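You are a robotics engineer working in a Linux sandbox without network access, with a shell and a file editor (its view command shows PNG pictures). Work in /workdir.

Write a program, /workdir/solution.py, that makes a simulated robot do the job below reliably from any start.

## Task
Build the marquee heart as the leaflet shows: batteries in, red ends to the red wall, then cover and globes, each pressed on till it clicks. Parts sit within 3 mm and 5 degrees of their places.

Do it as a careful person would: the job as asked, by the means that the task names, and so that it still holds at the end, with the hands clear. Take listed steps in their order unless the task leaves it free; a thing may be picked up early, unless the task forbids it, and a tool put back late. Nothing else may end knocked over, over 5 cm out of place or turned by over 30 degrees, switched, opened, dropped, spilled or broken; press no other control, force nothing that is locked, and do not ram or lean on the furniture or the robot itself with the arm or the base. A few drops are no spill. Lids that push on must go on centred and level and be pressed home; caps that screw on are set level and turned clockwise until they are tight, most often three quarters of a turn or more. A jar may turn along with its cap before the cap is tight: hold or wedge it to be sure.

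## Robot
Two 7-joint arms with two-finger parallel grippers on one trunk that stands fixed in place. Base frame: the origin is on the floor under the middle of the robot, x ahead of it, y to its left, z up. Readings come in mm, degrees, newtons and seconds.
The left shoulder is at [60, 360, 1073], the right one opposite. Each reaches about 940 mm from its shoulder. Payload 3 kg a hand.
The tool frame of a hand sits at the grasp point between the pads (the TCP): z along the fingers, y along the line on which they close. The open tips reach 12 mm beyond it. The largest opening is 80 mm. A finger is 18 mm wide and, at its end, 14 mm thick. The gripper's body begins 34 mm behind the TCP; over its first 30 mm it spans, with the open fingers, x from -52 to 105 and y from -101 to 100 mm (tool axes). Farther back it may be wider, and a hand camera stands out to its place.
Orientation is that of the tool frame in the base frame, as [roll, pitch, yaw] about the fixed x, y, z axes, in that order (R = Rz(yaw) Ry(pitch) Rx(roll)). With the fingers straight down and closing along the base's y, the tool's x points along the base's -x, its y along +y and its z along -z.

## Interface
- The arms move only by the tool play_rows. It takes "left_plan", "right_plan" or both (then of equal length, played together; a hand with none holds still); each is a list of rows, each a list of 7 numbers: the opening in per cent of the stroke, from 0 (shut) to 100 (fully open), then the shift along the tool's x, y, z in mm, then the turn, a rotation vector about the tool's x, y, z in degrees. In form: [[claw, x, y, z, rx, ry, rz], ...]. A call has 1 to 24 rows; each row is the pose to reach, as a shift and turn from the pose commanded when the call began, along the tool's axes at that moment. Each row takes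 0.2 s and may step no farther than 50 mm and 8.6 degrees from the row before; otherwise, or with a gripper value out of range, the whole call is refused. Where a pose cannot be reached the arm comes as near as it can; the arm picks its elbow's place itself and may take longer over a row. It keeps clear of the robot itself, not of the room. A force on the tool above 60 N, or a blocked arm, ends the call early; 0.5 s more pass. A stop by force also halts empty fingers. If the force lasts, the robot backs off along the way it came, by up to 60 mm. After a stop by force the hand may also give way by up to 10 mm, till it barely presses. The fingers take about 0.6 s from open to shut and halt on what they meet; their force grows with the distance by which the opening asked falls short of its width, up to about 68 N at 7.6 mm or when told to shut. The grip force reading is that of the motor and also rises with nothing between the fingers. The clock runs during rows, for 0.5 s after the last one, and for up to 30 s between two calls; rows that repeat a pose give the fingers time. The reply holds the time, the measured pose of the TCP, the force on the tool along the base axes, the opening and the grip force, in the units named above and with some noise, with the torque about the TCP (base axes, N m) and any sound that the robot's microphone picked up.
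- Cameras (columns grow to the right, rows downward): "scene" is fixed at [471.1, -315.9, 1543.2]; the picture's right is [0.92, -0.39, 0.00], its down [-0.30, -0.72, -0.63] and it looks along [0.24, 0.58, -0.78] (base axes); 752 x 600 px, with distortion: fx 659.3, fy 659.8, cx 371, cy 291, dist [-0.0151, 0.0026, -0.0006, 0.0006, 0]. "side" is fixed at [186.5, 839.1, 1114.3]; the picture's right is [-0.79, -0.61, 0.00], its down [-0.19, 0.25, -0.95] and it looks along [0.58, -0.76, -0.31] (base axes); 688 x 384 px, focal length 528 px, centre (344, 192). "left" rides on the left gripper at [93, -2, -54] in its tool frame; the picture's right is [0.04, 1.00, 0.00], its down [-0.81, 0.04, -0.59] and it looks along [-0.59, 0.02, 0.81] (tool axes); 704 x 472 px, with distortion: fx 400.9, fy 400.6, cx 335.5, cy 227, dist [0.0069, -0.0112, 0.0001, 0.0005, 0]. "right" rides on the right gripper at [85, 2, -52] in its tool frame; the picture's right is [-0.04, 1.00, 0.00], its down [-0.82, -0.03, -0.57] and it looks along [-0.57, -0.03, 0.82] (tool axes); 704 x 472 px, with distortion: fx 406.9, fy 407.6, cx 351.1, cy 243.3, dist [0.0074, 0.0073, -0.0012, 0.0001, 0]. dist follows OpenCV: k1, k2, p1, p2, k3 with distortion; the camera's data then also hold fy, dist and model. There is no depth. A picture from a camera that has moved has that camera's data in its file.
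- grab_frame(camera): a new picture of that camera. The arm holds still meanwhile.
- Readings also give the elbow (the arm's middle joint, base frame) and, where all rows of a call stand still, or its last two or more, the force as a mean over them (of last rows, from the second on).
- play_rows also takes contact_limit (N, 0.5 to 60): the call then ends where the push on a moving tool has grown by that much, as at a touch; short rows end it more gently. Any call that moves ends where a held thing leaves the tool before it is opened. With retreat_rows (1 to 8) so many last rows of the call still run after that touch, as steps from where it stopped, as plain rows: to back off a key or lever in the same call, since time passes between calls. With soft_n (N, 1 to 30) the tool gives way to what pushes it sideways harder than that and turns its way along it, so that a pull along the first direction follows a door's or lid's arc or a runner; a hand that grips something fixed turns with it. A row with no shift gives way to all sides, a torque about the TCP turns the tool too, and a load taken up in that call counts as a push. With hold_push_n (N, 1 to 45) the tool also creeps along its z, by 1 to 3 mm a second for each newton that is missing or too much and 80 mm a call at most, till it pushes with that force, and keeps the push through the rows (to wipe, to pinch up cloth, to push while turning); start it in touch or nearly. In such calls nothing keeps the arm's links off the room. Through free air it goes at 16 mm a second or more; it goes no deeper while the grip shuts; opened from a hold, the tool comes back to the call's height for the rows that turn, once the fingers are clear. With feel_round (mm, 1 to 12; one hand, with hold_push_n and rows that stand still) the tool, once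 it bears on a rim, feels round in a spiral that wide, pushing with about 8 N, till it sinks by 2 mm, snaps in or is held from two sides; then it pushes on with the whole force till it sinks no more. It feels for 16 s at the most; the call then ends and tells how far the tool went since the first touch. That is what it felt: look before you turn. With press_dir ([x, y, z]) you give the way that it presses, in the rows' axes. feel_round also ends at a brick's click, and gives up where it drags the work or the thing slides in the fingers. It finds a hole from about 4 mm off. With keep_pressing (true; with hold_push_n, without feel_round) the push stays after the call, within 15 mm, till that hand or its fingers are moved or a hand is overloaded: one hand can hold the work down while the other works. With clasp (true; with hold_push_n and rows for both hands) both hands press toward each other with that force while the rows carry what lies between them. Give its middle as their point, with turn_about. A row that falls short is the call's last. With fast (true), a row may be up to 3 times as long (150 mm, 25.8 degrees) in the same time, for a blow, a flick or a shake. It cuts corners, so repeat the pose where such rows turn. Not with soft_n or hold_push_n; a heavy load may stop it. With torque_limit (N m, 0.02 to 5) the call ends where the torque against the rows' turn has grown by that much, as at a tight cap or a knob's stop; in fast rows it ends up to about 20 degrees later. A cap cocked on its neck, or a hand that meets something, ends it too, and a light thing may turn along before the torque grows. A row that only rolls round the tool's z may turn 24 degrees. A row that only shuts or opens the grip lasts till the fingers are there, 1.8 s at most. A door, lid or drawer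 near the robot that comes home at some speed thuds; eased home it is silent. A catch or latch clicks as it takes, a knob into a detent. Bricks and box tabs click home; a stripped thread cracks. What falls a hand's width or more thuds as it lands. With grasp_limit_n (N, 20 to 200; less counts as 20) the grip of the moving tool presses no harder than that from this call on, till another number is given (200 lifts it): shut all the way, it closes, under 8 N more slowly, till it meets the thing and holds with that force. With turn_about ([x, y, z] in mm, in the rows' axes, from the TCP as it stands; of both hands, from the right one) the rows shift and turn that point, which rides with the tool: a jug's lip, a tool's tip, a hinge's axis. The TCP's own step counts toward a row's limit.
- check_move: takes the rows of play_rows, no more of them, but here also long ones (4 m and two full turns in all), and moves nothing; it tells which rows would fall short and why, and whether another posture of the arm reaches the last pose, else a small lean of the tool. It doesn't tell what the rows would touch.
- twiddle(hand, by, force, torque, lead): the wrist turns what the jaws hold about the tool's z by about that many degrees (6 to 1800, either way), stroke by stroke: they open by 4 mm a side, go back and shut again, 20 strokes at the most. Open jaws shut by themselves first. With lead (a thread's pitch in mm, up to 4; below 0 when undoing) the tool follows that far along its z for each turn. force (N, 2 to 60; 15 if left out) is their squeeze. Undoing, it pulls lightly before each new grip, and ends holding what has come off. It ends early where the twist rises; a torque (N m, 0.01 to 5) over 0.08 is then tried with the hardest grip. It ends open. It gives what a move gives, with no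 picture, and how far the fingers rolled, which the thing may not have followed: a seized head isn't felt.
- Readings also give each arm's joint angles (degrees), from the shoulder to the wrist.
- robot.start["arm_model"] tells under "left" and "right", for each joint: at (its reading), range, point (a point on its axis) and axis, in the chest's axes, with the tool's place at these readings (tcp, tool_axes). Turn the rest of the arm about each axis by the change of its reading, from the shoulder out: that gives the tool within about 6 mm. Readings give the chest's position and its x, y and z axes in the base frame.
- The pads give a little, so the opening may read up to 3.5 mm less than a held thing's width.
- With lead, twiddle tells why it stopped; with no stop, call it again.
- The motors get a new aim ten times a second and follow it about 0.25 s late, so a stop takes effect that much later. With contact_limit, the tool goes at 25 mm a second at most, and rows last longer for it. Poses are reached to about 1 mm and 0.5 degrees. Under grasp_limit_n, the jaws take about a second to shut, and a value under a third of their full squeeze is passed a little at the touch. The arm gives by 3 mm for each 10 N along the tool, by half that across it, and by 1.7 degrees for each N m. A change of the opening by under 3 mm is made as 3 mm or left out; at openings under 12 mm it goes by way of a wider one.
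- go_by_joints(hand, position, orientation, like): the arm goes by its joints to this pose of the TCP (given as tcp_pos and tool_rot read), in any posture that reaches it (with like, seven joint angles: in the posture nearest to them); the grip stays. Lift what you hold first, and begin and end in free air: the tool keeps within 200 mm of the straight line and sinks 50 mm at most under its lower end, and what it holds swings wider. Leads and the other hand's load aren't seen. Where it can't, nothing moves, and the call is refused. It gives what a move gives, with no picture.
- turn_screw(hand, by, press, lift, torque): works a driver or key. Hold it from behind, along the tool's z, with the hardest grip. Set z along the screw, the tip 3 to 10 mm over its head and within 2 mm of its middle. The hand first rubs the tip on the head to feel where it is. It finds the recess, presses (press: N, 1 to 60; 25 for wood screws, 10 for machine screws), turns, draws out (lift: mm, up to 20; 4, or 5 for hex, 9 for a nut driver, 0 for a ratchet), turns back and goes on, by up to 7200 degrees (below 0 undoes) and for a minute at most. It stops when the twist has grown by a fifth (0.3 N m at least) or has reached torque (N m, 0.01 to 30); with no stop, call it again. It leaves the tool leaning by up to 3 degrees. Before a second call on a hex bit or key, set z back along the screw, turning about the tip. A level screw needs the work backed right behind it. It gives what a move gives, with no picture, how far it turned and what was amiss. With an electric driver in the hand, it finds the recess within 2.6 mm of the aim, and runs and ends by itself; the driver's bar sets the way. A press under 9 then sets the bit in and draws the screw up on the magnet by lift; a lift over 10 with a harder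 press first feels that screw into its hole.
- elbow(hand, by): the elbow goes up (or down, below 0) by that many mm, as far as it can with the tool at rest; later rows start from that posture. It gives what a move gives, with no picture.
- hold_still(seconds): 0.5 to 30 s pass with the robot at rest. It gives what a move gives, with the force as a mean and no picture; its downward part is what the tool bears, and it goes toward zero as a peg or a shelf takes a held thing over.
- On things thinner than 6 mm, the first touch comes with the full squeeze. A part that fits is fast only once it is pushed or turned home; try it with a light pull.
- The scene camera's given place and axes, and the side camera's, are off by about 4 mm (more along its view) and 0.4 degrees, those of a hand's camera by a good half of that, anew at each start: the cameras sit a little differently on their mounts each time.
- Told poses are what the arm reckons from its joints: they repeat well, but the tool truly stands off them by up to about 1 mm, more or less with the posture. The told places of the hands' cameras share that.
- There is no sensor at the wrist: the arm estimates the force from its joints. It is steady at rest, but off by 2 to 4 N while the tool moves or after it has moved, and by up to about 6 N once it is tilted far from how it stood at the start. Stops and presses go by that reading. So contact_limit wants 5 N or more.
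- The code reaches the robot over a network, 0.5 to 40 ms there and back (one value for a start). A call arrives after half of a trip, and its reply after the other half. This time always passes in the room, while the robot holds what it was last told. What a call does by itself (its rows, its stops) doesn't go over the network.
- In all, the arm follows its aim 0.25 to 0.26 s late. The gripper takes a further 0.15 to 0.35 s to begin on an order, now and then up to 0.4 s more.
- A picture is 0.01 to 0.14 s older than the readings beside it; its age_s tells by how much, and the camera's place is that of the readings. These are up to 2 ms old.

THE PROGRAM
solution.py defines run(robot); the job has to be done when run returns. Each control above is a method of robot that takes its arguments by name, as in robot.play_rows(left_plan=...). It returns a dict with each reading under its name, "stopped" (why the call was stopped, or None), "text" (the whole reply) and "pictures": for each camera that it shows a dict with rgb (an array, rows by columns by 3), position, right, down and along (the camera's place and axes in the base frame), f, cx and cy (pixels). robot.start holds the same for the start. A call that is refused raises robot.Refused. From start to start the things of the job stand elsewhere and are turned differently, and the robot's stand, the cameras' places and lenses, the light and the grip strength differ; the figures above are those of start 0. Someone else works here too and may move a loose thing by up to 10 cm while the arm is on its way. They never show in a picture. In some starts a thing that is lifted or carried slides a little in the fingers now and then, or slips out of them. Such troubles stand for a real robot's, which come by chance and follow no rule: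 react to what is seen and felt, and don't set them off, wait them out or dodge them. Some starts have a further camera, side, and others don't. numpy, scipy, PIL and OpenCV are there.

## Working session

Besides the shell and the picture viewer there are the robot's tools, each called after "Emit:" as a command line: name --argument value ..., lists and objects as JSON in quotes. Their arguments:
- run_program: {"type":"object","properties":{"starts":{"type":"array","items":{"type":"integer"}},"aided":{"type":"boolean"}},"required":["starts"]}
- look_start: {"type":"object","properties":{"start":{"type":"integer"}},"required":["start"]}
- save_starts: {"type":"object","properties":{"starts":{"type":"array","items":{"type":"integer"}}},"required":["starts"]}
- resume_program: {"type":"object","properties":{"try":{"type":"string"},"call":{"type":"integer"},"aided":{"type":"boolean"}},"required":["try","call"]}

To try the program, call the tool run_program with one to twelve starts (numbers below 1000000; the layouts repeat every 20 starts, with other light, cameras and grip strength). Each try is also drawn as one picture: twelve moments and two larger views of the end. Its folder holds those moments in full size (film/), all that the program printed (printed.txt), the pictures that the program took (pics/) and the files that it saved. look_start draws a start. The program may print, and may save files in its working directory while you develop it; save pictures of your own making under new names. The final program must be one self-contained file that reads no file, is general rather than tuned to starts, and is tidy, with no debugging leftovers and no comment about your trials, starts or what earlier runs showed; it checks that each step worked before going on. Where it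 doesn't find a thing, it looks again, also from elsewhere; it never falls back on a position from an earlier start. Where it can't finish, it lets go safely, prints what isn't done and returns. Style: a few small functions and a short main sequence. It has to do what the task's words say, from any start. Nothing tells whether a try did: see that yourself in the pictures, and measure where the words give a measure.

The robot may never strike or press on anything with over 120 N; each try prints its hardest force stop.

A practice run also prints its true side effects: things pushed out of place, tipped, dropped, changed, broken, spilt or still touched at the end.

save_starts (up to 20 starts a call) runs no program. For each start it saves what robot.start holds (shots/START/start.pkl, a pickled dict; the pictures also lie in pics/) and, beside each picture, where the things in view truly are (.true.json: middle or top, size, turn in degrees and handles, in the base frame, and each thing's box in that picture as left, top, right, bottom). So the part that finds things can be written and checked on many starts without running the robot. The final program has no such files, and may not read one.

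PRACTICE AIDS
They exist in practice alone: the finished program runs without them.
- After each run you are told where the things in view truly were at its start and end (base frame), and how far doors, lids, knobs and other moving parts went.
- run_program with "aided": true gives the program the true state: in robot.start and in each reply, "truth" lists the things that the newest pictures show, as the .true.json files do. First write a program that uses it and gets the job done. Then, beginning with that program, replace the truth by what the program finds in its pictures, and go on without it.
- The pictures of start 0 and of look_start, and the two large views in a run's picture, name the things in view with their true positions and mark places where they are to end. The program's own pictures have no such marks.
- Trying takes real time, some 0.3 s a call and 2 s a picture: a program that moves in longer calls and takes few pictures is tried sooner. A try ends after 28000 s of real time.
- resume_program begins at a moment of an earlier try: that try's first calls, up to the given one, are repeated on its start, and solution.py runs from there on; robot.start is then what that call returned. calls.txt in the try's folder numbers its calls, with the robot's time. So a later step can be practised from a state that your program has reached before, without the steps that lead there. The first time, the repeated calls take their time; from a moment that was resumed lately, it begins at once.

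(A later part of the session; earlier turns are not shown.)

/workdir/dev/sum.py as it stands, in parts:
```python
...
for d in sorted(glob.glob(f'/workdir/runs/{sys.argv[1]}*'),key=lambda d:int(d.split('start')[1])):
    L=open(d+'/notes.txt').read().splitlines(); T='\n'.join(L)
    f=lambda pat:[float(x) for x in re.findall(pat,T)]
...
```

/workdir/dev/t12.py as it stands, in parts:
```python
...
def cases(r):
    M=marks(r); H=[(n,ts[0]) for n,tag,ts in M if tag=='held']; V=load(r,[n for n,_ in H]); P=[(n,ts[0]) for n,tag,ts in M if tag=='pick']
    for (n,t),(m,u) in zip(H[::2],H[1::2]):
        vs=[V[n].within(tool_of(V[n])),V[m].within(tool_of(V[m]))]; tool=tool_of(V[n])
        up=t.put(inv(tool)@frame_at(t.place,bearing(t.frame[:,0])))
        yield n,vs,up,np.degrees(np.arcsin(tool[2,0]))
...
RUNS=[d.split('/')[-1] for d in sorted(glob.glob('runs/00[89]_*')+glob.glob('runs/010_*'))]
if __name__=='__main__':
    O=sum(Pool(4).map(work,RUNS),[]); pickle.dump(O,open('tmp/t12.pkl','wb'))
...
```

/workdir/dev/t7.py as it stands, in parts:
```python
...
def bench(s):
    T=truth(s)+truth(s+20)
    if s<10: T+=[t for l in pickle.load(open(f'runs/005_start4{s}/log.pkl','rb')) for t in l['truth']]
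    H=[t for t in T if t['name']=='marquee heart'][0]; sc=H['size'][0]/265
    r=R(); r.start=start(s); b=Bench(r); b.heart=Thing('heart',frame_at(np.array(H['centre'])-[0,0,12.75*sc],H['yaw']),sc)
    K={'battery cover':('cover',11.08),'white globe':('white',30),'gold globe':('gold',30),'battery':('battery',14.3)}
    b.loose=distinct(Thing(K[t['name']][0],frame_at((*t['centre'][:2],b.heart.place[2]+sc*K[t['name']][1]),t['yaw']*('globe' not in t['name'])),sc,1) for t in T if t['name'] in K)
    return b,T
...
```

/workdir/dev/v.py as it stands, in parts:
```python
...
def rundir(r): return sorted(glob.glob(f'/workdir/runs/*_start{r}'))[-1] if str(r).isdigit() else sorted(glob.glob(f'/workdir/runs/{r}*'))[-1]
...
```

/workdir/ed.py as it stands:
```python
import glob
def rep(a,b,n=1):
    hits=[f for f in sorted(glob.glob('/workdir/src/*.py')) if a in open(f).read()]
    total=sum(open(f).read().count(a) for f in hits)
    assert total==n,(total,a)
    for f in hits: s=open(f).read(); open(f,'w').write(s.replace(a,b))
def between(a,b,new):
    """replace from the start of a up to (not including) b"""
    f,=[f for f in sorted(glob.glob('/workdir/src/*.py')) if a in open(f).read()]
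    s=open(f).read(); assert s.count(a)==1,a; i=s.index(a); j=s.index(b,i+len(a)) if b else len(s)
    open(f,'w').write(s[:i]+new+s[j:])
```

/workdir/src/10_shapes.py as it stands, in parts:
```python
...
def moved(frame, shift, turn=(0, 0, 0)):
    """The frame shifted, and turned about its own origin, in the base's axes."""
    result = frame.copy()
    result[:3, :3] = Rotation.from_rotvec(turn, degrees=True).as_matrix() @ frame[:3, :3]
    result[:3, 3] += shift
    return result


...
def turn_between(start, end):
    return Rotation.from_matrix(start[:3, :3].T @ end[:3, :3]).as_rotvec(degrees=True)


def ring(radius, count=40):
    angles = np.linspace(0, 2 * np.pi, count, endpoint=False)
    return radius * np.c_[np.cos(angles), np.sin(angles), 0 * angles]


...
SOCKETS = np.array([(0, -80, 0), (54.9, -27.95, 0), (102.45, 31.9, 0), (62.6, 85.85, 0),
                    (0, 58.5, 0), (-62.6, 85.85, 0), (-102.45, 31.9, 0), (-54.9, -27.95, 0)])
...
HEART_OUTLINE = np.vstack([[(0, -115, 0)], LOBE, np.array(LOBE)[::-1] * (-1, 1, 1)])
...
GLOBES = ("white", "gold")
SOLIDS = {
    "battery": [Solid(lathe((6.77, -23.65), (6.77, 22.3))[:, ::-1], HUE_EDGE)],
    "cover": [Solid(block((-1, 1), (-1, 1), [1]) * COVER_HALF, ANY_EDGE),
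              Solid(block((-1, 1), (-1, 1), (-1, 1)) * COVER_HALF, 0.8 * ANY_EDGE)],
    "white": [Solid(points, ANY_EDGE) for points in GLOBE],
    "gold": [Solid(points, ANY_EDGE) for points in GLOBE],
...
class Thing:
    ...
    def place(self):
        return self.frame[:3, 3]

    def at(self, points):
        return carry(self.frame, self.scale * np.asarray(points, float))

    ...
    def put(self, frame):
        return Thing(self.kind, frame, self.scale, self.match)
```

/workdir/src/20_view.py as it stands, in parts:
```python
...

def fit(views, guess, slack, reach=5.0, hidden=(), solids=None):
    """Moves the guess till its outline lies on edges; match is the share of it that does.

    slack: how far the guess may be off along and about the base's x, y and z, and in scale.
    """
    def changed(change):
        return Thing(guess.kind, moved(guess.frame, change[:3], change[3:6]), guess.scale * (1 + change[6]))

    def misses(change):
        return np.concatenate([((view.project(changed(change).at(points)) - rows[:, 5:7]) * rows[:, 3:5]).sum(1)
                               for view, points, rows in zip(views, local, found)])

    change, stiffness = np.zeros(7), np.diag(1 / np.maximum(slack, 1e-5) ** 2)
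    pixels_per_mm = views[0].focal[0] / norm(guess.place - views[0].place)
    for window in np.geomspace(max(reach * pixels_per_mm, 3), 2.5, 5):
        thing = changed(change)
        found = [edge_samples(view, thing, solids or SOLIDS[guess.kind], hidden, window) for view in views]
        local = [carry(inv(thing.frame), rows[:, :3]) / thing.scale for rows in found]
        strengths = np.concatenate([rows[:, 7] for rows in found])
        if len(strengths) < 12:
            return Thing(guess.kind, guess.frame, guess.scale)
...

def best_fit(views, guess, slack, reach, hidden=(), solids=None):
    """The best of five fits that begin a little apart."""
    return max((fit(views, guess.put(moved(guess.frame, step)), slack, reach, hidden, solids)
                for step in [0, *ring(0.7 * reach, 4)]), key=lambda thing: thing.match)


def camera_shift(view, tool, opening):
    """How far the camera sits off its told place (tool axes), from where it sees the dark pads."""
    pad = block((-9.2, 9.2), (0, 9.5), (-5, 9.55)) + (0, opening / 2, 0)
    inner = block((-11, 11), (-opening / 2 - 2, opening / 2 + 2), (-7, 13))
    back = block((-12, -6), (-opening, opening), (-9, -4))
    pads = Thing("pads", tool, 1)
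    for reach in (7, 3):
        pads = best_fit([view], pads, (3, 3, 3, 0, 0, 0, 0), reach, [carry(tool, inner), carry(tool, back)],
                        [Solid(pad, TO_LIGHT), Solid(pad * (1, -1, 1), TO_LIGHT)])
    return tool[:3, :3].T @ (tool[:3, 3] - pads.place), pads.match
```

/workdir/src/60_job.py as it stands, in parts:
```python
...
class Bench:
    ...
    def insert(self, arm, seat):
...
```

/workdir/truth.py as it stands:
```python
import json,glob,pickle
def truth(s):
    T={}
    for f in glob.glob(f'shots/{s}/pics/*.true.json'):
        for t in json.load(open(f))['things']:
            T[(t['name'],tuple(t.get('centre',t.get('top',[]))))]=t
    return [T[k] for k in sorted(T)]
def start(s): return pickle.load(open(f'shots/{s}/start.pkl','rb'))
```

```bash
cd /workdir && cat > dev/t13.py <<'EOF'
import sys; sys.path.insert(0,'dev')
from t12 import *
import re
def work(r):
    out=[]
    L=[l for l in open(rundir(r)+'/notes.txt') if ' held [' in l][::2]
    for (n,vs,up,lean),l in zip(cases(r),L):
        a,b=[np.array(x.split(),float) for x in re.findall(r'\[(.*?)\]',l)[:2]]; up.frame[:3,3]=a-b
        res=[]
        for v in vs:
            tight=best_fit([v],up,(.5,.3,.5,0,0,0,0),3)
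            f=max((fit([v],tight.put(moved(tight.frame,0,tight.frame[:3,:3]@turn)),(.5,.3,.5,3,3,3,0),1.5) for turn in [np.zeros(3),*ring(6,6)]),key=lambda t:t.match)
            res.append([*(tight.place-up.place),tight.match*10,f.match*10,norm(turn_between(tight.frame,f.frame))])
        out.append((r,n,up.kind,lean,np.array(res)))
    return out
if __name__=='__main__':
    O=sum(Pool(2).map(work,RUNS),[])
    for k in SOLIDS:
        A=np.array([o[4] for o in O if o[2]==k])
        if len(A): print(k,'mean',*A.mean(0),'\n   sd',*A.std(0),'diff sd',(A[:,0]-A[:,1]).std(0)[:3])
    for o in O:
        if (o[4][:,4]-o[4][:,3]).max()>.7 or abs(o[4][:,:3]).max()>2.2: print(o[0][4:],o[1],o[2],'l%.0f'%o[3],*o[4])
EOF
python3 dev/t13.py
```

```text
battery mean [0.1 0.1 0.2 9.7 9.9 1.4] [0.2 0.1 0.  9.4 9.8 2.5] 
   sd [0.6 0.2 0.9 0.8 0.2 1.9] [0.7 0.2 0.9 0.9 0.3 2.5] diff sd [0.5 0.2 0.5]
cover mean [ 0.5 -0.  -0.3  7.9  8.8  1.7] [ 0.5 -0.1 -0.2  7.9  8.7  1.2] 
   sd [0.7 0.2 0.7 1.1 0.6 1.2] [0.7 0.2 0.7 1.  0.7 1.1] diff sd [0.3 0.2 0.3]
white mean [-0.6  0.   0.7  9.4  9.7  1.1] [-0.3  0.   0.5  9.3  9.6  1.4] 
   sd [0.8 0.2 0.7 0.7 0.3 1.2] [0.9 0.2 0.8 0.8 0.6 1.8] diff sd [0.8 0.3 0.6]
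gold mean [-0.8 -0.   0.6  8.7  9.5  1.4] [-0.7 -0.   0.5  8.8  9.5  1.3] 
   sd [0.9 0.2 0.6 1.  0.7 1.5] [0.9 0.2 0.7 0.9 0.6 1.3] diff sd [0.8 0.2 0.6]
start1 22 cover l12 [ 0.9  0.1 -0.7  7.6  8.4  3.2] [ 0.7 -0.  -0.5  7.8  7.8  0.4]
start1 32 white l24 [-1.7 -0.   1.5  8.5  9.7  1. ] [-1.6 -0.1  1.3  7.8  8.5  0.8]
start1 47 gold l24 [-2.   0.2  1.9  6.6  7.1  1.2] [0.3 0.1 0.8 5.9 7.5 3.7]
start1 52 gold l24 [-1.5 -0.1  0.8  8.6  9.2  8.7] [-1.6  0.   0.9  9.  10.   1.3]
start1 62 gold l24 [-1.2 -0.1  1.1  9.6 10.   0.9] [-1.5  0.3  1.1  8.9  9.7  1.5]
start2 28 white l30 [-1.6 -0.3  1.9  8.   9.6  1.5] [ 2.1 -0.2  0.2  6.4  6.6  5.7]
start2 48 gold l24 [-1.8  0.2  1.5  9.1  9.7  0.8] [-1.5  0.2  1.4  8.   8.9  0.8]
start2 53 gold l24 [-1.5  0.3  1.7  8.6  9.5  1.2] [-1.6 -0.   1.4  8.2  9.2  1.2]
start2 63 gold l24 [-1.6  0.3  1.3  8.9  9.8  1.2] [-1.6  0.2  1.2  9.   9.4  1. ]
start3 28 cover l12 [ 0.7  0.1 -2.   6.4  9.5  1.9] [ 0.8  0.1 -1.8  9.1  9.4  0.5]
start3 33 white l24 [-1.6 -0.2  1.7  8.9  9.8  1.2] [-1.7 -0.   1.6  8.4  9.8  1. ]
start3 43 white l24 [-2.   0.   2.9  8.6  9.7  0.4] [-1.  -0.1  1.6  8.3  9.1  0.5]
start3 48 white l24 [-1.5 -0.3  1.9  7.3  9.2  1.5] [-1.4 -0.1  1.2  8.   8.6  0.8]
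start3 53 gold l24 [-1.8 -0.3  0.9  8.7  9.8  1. ] [-1.7 -0.3  0.7  7.9  8.5  1.5]
start3 58 gold l24 [-2.2 -0.3  1.3  8.4  9.5  0.4] [-2.1  0.1  1.   8.   8.8  0.7]
start3 63 gold l24 [-1.9 -0.1  1.1  7.3  9.2  8.4] [-1.9 -0.   0.9  6.5  9.3  6.6]
start3 68 gold l24 [-1.4 -0.3  0.6  9.1  9.8  1. ] [-0.1  0.  -0.2  8.5  8.7  0.6]
start5 23 cover l12 [ 0.5 -0.1 -0.3  6.9  9.5  1. ] [ 0.7 -0.1 -0.   8.3  8.2  0.7]
start5 43 white l30 [-1.8  0.   1.2  7.9  9.1  6.5] [-1.5 -0.   1.1  9.4  9.4  0.2]
start5 53 gold l24 [-0.5 -0.3 -0.6  9.4 10.   0.9] [-0.6 -0.1 -0.7  8.5  9.4  1. ]
start5 58 gold l24 [-1.5 -0.1  1.1  8.   9.3  1.3] [ 1.1 -0.  -1.   7.8  8.8  1.7]
start6 23 cover l22 [ 1.3 -0.2 -0.2  7.3  8.9  2.3] [ 1.1 -0.   0.3  7.3  9.   0.8]
start6 33 white l24 [-1.4 -0.2  2.2  8.1  9.7  0.9] [-0.   0.   0.5  7.   8.3  1. ]
start6 43 white l24 [-2.   0.2  1.4  9.2  9.3  0.4] [-1.3  0.1  1.4  7.1  8.1  0.3]
start6 48 gold l24 [-1.5 -0.   1.9  8.9  9.7  0.7] [-1.8 -0.   1.7  8.2  8.8  0.6]
start6 53 gold l24 [-1.4  0.   1.2  8.4  9.5  7.6] [-1.2 -0.1  1.4  8.6  9.6  1. ]
start6 58 gold l30 [2.5 0.1 0.9 4.9 6.  1.8] [2.4 0.3 1.  6.4 6.3 0.5]
start6 63 gold l24 [ 0.1 -0.2  0.5  8.5 10.   0.4] [-0.8 -0.4  0.9  9.8  9.5  0.9]
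start100 57 gold l24 [-1.8  0.2  0.8  8.9 10.   1.6] [-1.6  0.3  1.2  8.9  9.5  1.2]
start100 62 gold l30 [-1.4 -0.   0.1  9.5  9.3  0.8] [-1.7  0.1  0.6  8.6  9.5  1.4]
start107 22 cover l12 [-0.6  0.1 -0.1  6.4  8.5  4. ] [-0.7  0.3 -0.2  6.3  8.   3.7]
start107 27 white l24 [1.6 0.  1.1 7.8 9.8 7.6] [0.4 0.2 1.5 7.7 9.7 8. ]
start107 42 white l24 [-1.2  0.1  1.   8.5 10.   1.1] [-0.3  0.4 -0.2  8.5 10.   1.6]
start107 52 gold l30 [-0.4  0.4 -0.3  7.6 10.   1.8] [-0.3  0.2 -0.2  9.4  9.7  1. ]
start107 57 gold l30 [-0.2  0.2 -0.1  7.6 10.   1.7] [-0.2  0.1 -0.2  8.8 10.   1.7]
start107 62 gold l24 [-0.2  0.1 -0.2  9.  10.   1.5] [-0.3  0.2 -0.2  8.2  9.8  1.4]
start109 13 battery l0 [-0.3  0.   2.3  9.7 10.   6.2] [-0.4 -0.1  2.5  8.5  9.3  0.7]
start109 23 cover l12 [ 0.6  0.1 -0.5  7.3  8.9  1.1] [ 0.5 -0.1  0.1  5.8  7.7  4. ]
start109 38 white l24 [-1.6  0.2  1.7  7.1  8.7  4.8] [-0.1  0.1  0.6  8.1  9.6  5.2]
start109 58 gold l24 [-1.4  0.1  2.2  8.2 10.   3.4] [-1.3  0.1  2.1  8.3 10.   3.5]
start109 63 gold l24 [-0.   0.   0.1  8.1 10.   1. ] [ 0.1  0.   0.   8.1 10.   1.3]
start110 33 white l24 [ 0.4 -0.1  1.   9.   9.8  0.5] [ 0.7 -0.2  1.1 10.   9.4  0.6]
start110 48 gold l24 [-1.3  0.1  1.4  8.8  9.7  1.7] [ 0.2 -0.4  0.4  8.6  9.1  0.5]
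start110 53 gold l24 [-1.8 -0.1  1.1  8.7  9.   0.1] [-1.6 -0.1  1.3  8.4  9.2  0.5]
start110 58 gold l30 [-1.7 -0.2  1.   8.2  9.2  1.3] [-1.8  0.1  1.1  8.5 10.   1.7]
start110 63 gold l24 [-1.8  0.1  0.4  8.6 10.   1.6] [-1.5 -0.   0.6  9.4 10.   1.3]
start111 19 battery l-12 [-0.3  0.   1.6  7.5 10.   2.8] [0.8 0.1 0.8 7.  9.7 6.4]
start112 23 cover l12 [ 0.8  0.4 -1.1  7.   8.9  3.6] [ 0.7  0.3 -0.9  7.8  8.5  1.5]
start112 48 gold l24 [-1.3 -0.   1.6  8.7  9.9  1.4] [-1.2 -0.2  1.6  9.1 10.   1.4]
start112 53 gold l24 [-0.6  0.  -0.1  7.7  9.2  1.1] [-1.8 -0.   0.8  7.9  9.4  1.2]
start112 58 gold l24 [-0.   0.2 -0.   8.9  9.8  1.5] [ 0.   0.2  0.1  8.9 10.   1.7]
start112 63 gold l25 [-1.4 -0.2  1.2  8.3  9.7  1.5] [-1.  -0.3  0.7  7.8  9.   1.4]
start113 13 battery l22 [ 0.3  0.2  0.2 10.  10.   2.7] [ 1.   0.1 -0.4  8.1 10.   1.6]
start114 28 white l24 [-1.8 -0.   0.3  8.8 10.   1.2] [ 0.9  0.2 -1.5 10.  10.   0.4]
start114 43 white l24 [ 0.4 -0.1  0.1  9.5  9.8  0.4] [-0.1 -0.1 -0.2  8.8 10.   1.4]
start114 48 gold l24 [-0.  -0.2 -0.   9.4 10.   1. ] [ 1.3 -0.4 -0.9  8.3 10.   1.4]
start114 53 gold l24 [-1.4  0.1  0.6  8.6 10.   1.6] [-0.1 -0.1 -0.2  7.4 10.   2.1]
start114 58 gold l24 [-0.4 -0.4 -0.4  7.6 10.   1.4] [-1.8 -0.   0.4  9.1 10.   1.3]
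start115 12 battery l0 [-1.4  0.1  1.  10.   9.8  0.4] [-1.3  0.1  1.4  8.3  9.3  3. ]
start115 22 cover l12 [ 0.4  0.2 -0.5  7.2  8.4  1.4] [ 0.4 -0.3 -0.3  8.4  8.3  0.5]
start115 47 gold l24 [-0.3  0.   1.   6.5  9.   1.1] [-1.  -0.   1.2  7.9  9.9  1.2]
start115 52 gold l24 [-0.3 -0.4  0.2  7.   7.9  1.1] [-0.2  0.  -0.2  7.4  9.7  1.6]
start117 23 cover l-0 [ 1.6  0.2 -0.2  8.6  9.4  2.2] [1.5 0.  0.  7.5 9.7 2.1]
start117 33 white l24 [-0.4 -0.1  0.2  8.9 10.   0.9] [-0.  -0.2  0.1  8.9  9.7  1.1]
start117 38 white l24 [-0.1  0.2  0.9  7.7  9.8  4.3] [-0.4 -0.4  1.3  7.8 10.   4.5]
start117 48 gold l24 [-1.5 -0.1  0.7  8.1  9.2  1. ] [-1.4 -0.1  0.7  8.4  9.   1.1]
start117 53 gold l24 [-1.5  0.1  0.8  7.9  9.2  1.1] [-1.3  0.1  0.7  7.9  9.2  1.2]
start117 63 gold l30 [-0.5  0.1 -0.4  9.8  9.8  1.6] [-1.8  0.1  0.2  8.3  9.4  1.8]
start118 28 white l30 [-1.4 -0.2  1.8 10.   9.8  0.6] [-1.4 -0.5  2.   8.6  9.5  5.4]
start128 22 cover l12 [ 0.1 -0.   0.3  6.6  7.4  0.9] [ 0.6 -0.2  0.5  7.   8.1  0.8]
start128 52 gold l24 [-0.3 -0.4  0.9  7.7  9.5  1.2] [-0.5  0.1  1.3  8.9  9.7  1.1]
start131 13 battery l-12 [-0.7  0.3  1.5  5.4  8.7  1.6] [-0.6  0.3  1.5  6.   9.5  6.3]
start131 18 battery l-0 [-0.2  0.1  2.4  9.8 10.   0.1] [-0.1  0.4  2.1  9.8 10.   6.2]
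start131 23 cover l12 [ 0.3 -0.3  1.7  8.3  8.6  2.4] [-0.1 -0.1  1.8  7.5  8.7  2.4]
start131 48 gold l24 [ 0.4  0.1 -0.3  9.2 10.   0.9] [ 0.1 -0.2 -0.3  8.7  9.4  0.8]
start131 53 gold l24 [-1.8 -0.1  0.2  8.   9.8  1.2] [-1.5 -0.1  0.8  8.2  9.2  1.3]
start131 58 gold l24 [0.1 0.2 0.5 6.7 7.4 1.9] [-1.7  0.   1.3  7.8  9.3  2.4]
start131 63 gold l24 [-0.1 -0.4  0.2  9.2 10.   1.2] [-0.9 -0.1  0.8  9.1  9.3  1.1]
start133 23 cover l12 [-0.6 -0.2  0.1  7.3  8.9  0.9] [-0.7 -0.1  0.4  6.9  9.2  1.2]
start133 28 white l24 [ 0.4  0.3  0.7  9.2 10.   1.5] [ 0.4 -0.1  0.8  9.7 10.   1.2]
start133 53 gold l24 [-1.1 -0.1  1.1  8.  10.   1.2] [0.3 0.1 0.4 8.4 9.8 1.2]
```

```bash
cd /workdir && cat > tmp/e1.py <<'EOF'
import sys; sys.path.insert(0,'/workdir')
from ed import *
rep('def fit(views, guess, slack, reach=5.0, hidden=(), solids=None):','def fit(views, guess, slack, reach, hidden=(), solids=None, first=0):')
rep('    change, stiffness = np.zeros(7), np.diag','    change, stiffness = np.zeros(7) + first, np.diag')
between('def best_fit(','def camera_shift','''def best_fit(views, guess, slack, reach, hidden=(), solids=None):
    """The best of several fits that begin a little apart, and tilted if the thing may be."""
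    firsts = [0] + [np.r_[shift, 0, 0, 0, 0] for shift in ring(0.7 * reach, 4)]
    firsts += [np.r_[0, 0, 0, guess.frame[:3, :3] @ tilt, 0] for tilt in ring(2 * slack[4], 6) if slack[4] > 1]
    return max((fit(views, guess, slack, reach, hidden, solids, first) for first in firsts),
               key=lambda thing: thing.match - 0.01 * norm(turn_between(guess.frame, thing.frame)[:2]))


''')
EOF
python3 tmp/e1.py; cat > dev/t13.py <<'EOF'
import sys; sys.path.insert(0,'dev')
from t12 import *
import re
def work(r):
    out=[]
    L=[l for l in open(rundir(r)+'/notes.txt') if ' held [' in l][::2]
    for (n,vs,up,lean),l in zip(cases(r),L):
        a,b=[np.array(x.split(),float) for x in re.findall(r'\[(.*?)\]',l)[:2]]; up.frame[:3,3]=a-b
        res=[]
        for v in vs:
            tight=best_fit([v],up,(.5,.3,.5,0,0,0,.03),3)
            f=best_fit([v],up,(.5,.3,.5,3,3,3,.03),2)
            res.append([*(tight.place-up.place),*(f.place-up.place)[::2],100*(f.scale/up.scale-1),tight.match*10,f.match*10,*turn_between(tight.frame,f.frame)[:2]])
        out.append((r,n,up.kind,lean,np.array(res)))
    return out
if __name__=='__main__':
    O=sum(Pool(2).map(work,RUNS),[])
    for k in SOLIDS:
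        A=np.array([o[4] for o in O if o[2]==k])
        if len(A): print(k,'mean',*A.mean(0),'\n   sd',*A.std(0),'diff sd',(A[:,0]-A[:,1]).std(0)[:3])
    for o in O:
        if norm(o[4][:,-2:],axis=1).max()>3 or abs(o[4][:,:5]).max()>2.2: print(o[0][4:],o[1],o[2],'l%.0f'%o[3],*o[4])
EOF
python3 dev/t13.py
```

```text
battery mean [ 0.1  0.1  0.1  0.1  0.1  0.4  9.8  9.9 -0.  -0.1] [ 0.1  0.1  0.1  0.1  0.1  0.7  9.5  9.7 -0.  -0.1] 
   sd [0.3 0.2 0.5 0.3 0.5 1.1 0.4 0.2 0.2 1. ] [0.3 0.2 0.6 0.3 0.5 1.2 0.5 0.3 0.2 1. ] diff sd [0.1 0.2 0.2]
cover mean [ 0.  -0.1  0.  -0.  -0.1  0.9  7.9  8.8  0.1  0. ] [ 0.1 -0.1  0.1  0.   0.   0.8  7.9  8.5  0.3 -0. ] 
   sd [0.3 0.2 0.5 0.3 0.5 0.8 1.1 0.6 1.6 1. ] [0.3 0.2 0.5 0.4 0.5 0.7 1.  0.8 1.5 0.7] diff sd [0.1 0.2 0.2]
white mean [ 0.1  0.   0.3  0.1  0.2 -1.2  9.4  9.7  0.  -0.8] [ 0.1  0.   0.2  0.1  0.2 -1.   9.3  9.7 -0.  -0.7] 
   sd [0.2 0.2 0.3 0.2 0.4 1.1 0.6 0.3 1.1 0.6] [0.2 0.2 0.3 0.2 0.3 1.1 0.7 0.4 1.1 0.6] diff sd [0.1 0.2 0.2]
gold mean [ 0.   0.   0.1 -0.   0.  -1.5  8.9  9.6  0.2 -1. ] [ 0.  -0.   0.1 -0.   0.  -1.4  8.9  9.7  0.3 -1. ] 
   sd [0.2 0.2 0.3 0.2 0.4 1.1 0.8 0.4 0.5 0.4] [0.2 0.2 0.3 0.2 0.3 1.2 0.8 0.3 0.6 0.6] diff sd [0.1 0.2 0.2]
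start1 22 cover l12 [-0.   0.  -0.1 -0.3 -0.6  2.4  7.6  8.3  0.1  3.3] [ 0.  -0.  -0.  -0.  -0.1  0.9  7.7  8.  -0.1  0.4]
start107 22 cover l12 [-0.3  0.1 -0.4 -0.6 -0.9  0.9  6.4  8.6  4.1 -0.1] [-0.4  0.3 -0.5 -0.6 -0.9  0.8  6.2  7.9  3.7 -0.1]
start107 27 white l24 [ 0.8  0.   1.4  0.8  1.4 -0.1  7.7  9.9 -7.2 -2.5] [ 0.8 -0.   1.3  0.8  1.3 -0.5  7.6  9.9 -7.3 -2.3]
start109 23 cover l12 [-0.   0.1 -0.   0.1  0.2  0.4  7.4  8.7  0.9  0.3] [ 0.2 -0.1  0.2 -0.1 -0.3  1.7  5.8  7.7 -4.2  0.2]
start109 38 white l24 [ 0.3  0.2  0.5  0.3  0.5 -2.3  6.7  8.7  3.5 -3.3] [ 0.2  0.1  0.4  0.2  0.4 -0.7  8.1  9.7  3.6 -3.5]
start109 58 gold l24 [ 0.5  0.1  0.9  0.5  0.9 -2.3  8.1 10.   2.8 -2.1] [ 0.5  0.1  0.9  0.5  0.9 -2.1  8.2 10.   2.8 -2.3]
start112 23 cover l12 [-0.3  0.4 -0.4 -0.5 -0.9  2.4  7.   8.8 -3.8 -0.2] [-0.2  0.2 -0.4 -0.1 -0.2  0.7  7.7  8.4  1.6 -0. ]
start113 13 battery l22 [ 0.2  0.2  0.2  0.1 -0.1  2.1 10.  10.   0.1 -3.5] [ 0.2  0.2  0.2  0.  -0.1  2.3  7.8 10.   0.  -3.5]
start117 38 white l24 [ 0.4  0.2  0.6  0.4  0.6 -0.9  7.4  9.8 -3.7  2.2] [ 0.5 -0.4  0.7  0.5  0.7 -0.8  7.6 10.  -3.7  2.5]
```

```bash
cd /workdir && cat > tmp/q.py <<'EOF'
import sys; sys.path.insert(0,'dev')
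from t7 import *
for s in range(20):
    b,T=bench(s)
    far=lambda P:max(min(norm((p-a.shoulder)[:2]) for a in b.arms) for p in P)
    rim=b.heart.at(HEART_OUTLINE)[:,:2].astype(np.float32)
    gap=lambda sh,kinds:min(-cv2.pointPolygonTest(rim,tuple(map(float,(t.place-sh)[:2])),True) for t in b.loose if t.kind in kinds)
    print(s,b.heart.place.round(),'far socket %.0f'%far(b.heart.at(SOCKETS)),'far part %.0f'%far([t.place for t in b.loose]),'gap globes %.0f %.0f'%(gap(0,GLOBES),gap(np.array([-35,0,0]),GLOBES)),'batt %.0f %.0f'%(gap(0,['battery']),gap(np.array([-35,0,0]),['battery'])))
EOF
python3 tmp/q.py
```

```text
0 [754. 145. 744.] far socket 833 far part 849 gap globes 51 62 batt 123 113
1 [727. 126. 745.] far socket 817 far part 789 gap globes 78 87 batt 136 125
2 [ 753. -219.  740.] far socket 810 far part 843 gap globes 79 70 batt 92 98
3 [713.  82. 748.] far socket 821 far part 831 gap globes 86 99 batt 90 85
4 [ 668. -207.  730.] far socket 730 far part 835 gap globes 87 109 batt 63 61
5 [740. -62. 737.] far socket 850 far part 797 gap globes 56 48 batt 108 102
6 [761.  20. 742.] far socket 850 far part 809 gap globes 56 54 batt 119 99
7 [771. 122. 733.] far socket 842 far part 781 gap globes 90 89 batt 164 139
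8 [709. 142. 738.] far socket 791 far part 739 gap globes 61 53 batt 140 136
9 [714.   2. 731.] far socket 812 far part 766 gap globes 99 112 batt 158 145
10 [755. -41. 746.] far socket 863 far part 801 gap globes 41 43 batt 136 110
11 [ 675. -103.  739.] far socket 761 far part 816 gap globes 46 67 batt 130 131
12 [702. -32. 733.] far socket 819 far part 824 gap globes 58 66 batt 85 69
13 [743.  -9. 734.] far socket 840 far part 736 gap globes 96 95 batt 143 123
14 [712.  -3. 739.] far socket 836 far part 754 gap globes 51 66 batt 126 113
15 [718.  71. 749.] far socket 830 far part 789 gap globes 91 99 batt 117 125
16 [685. -55. 736.] far socket 794 far part 769 gap globes 104 120 batt 123 114
17 [ 782. -174.  739.] far socket 855 far part 820 gap globes 76 59 batt 151 118
18 [ 697. -155.  741.] far socket 780 far part 849 gap globes 62 70 batt 102 108
19 [794. -49. 738.] far socket 896 far part 843 gap globes 54 51 batt 108 104
```

```bash
cd /workdir && grep -n "def fit\|def best_fit\|def red_end_shows\|first" src/20_view.py src/30_find.py | head -20; wc -l src/*; tail -3 solution.py; ls runs | tail -4
```

```text
src/20_view.py:85:    first = cv2.convexHull(pixels.astype(np.float32), returnPoints=False)[:, 0]
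src/20_view.py:86:    second = np.roll(first, -1)
src/20_view.py:87:    sides = pixels[second] - pixels[first]
src/20_view.py:93:    points = cloud[first[side]] * back + cloud[second[side]] * (1 - back)
src/20_view.py:132:def fit(views, guess, slack, reach, hidden=(), solids=None, first=0):
src/20_view.py:144:    change, stiffness = np.zeros(7) + first, np.diag(1 / np.maximum(slack, 1e-5) ** 2)
src/20_view.py:164:def best_fit(views, guess, slack, reach, hidden=(), solids=None):
src/20_view.py:166:    firsts = [0] + [np.r_[shift, 0, 0, 0, 0] for shift in ring(0.7 * reach, 4)]
src/20_view.py:167:    firsts += [np.r_[0, 0, 0, guess.frame[:3, :3] @ tilt, 0] for tilt in ring(2 * slack[4], 6) if slack[4] > 1]
src/20_view.py:168:    return max((fit(views, guess, slack, reach, hidden, solids, first) for first in firsts),
src/30_find.py:46:def red_end_shows(view, battery):
  137 src/10_shapes.py
  183 src/20_view.py
  125 src/30_find.py
  119 src/40_arm.py
   95 src/50_plan.py
  229 src/60_job.py
  888 total
    try: _run(_Spy(robot))
    except Exception: note(_tb.format_exc()); print(_tb.format_exc()[-300:])
    note('end cpu', _time.process_time())
010_start131
010_start133
011_start128
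012_start128
```

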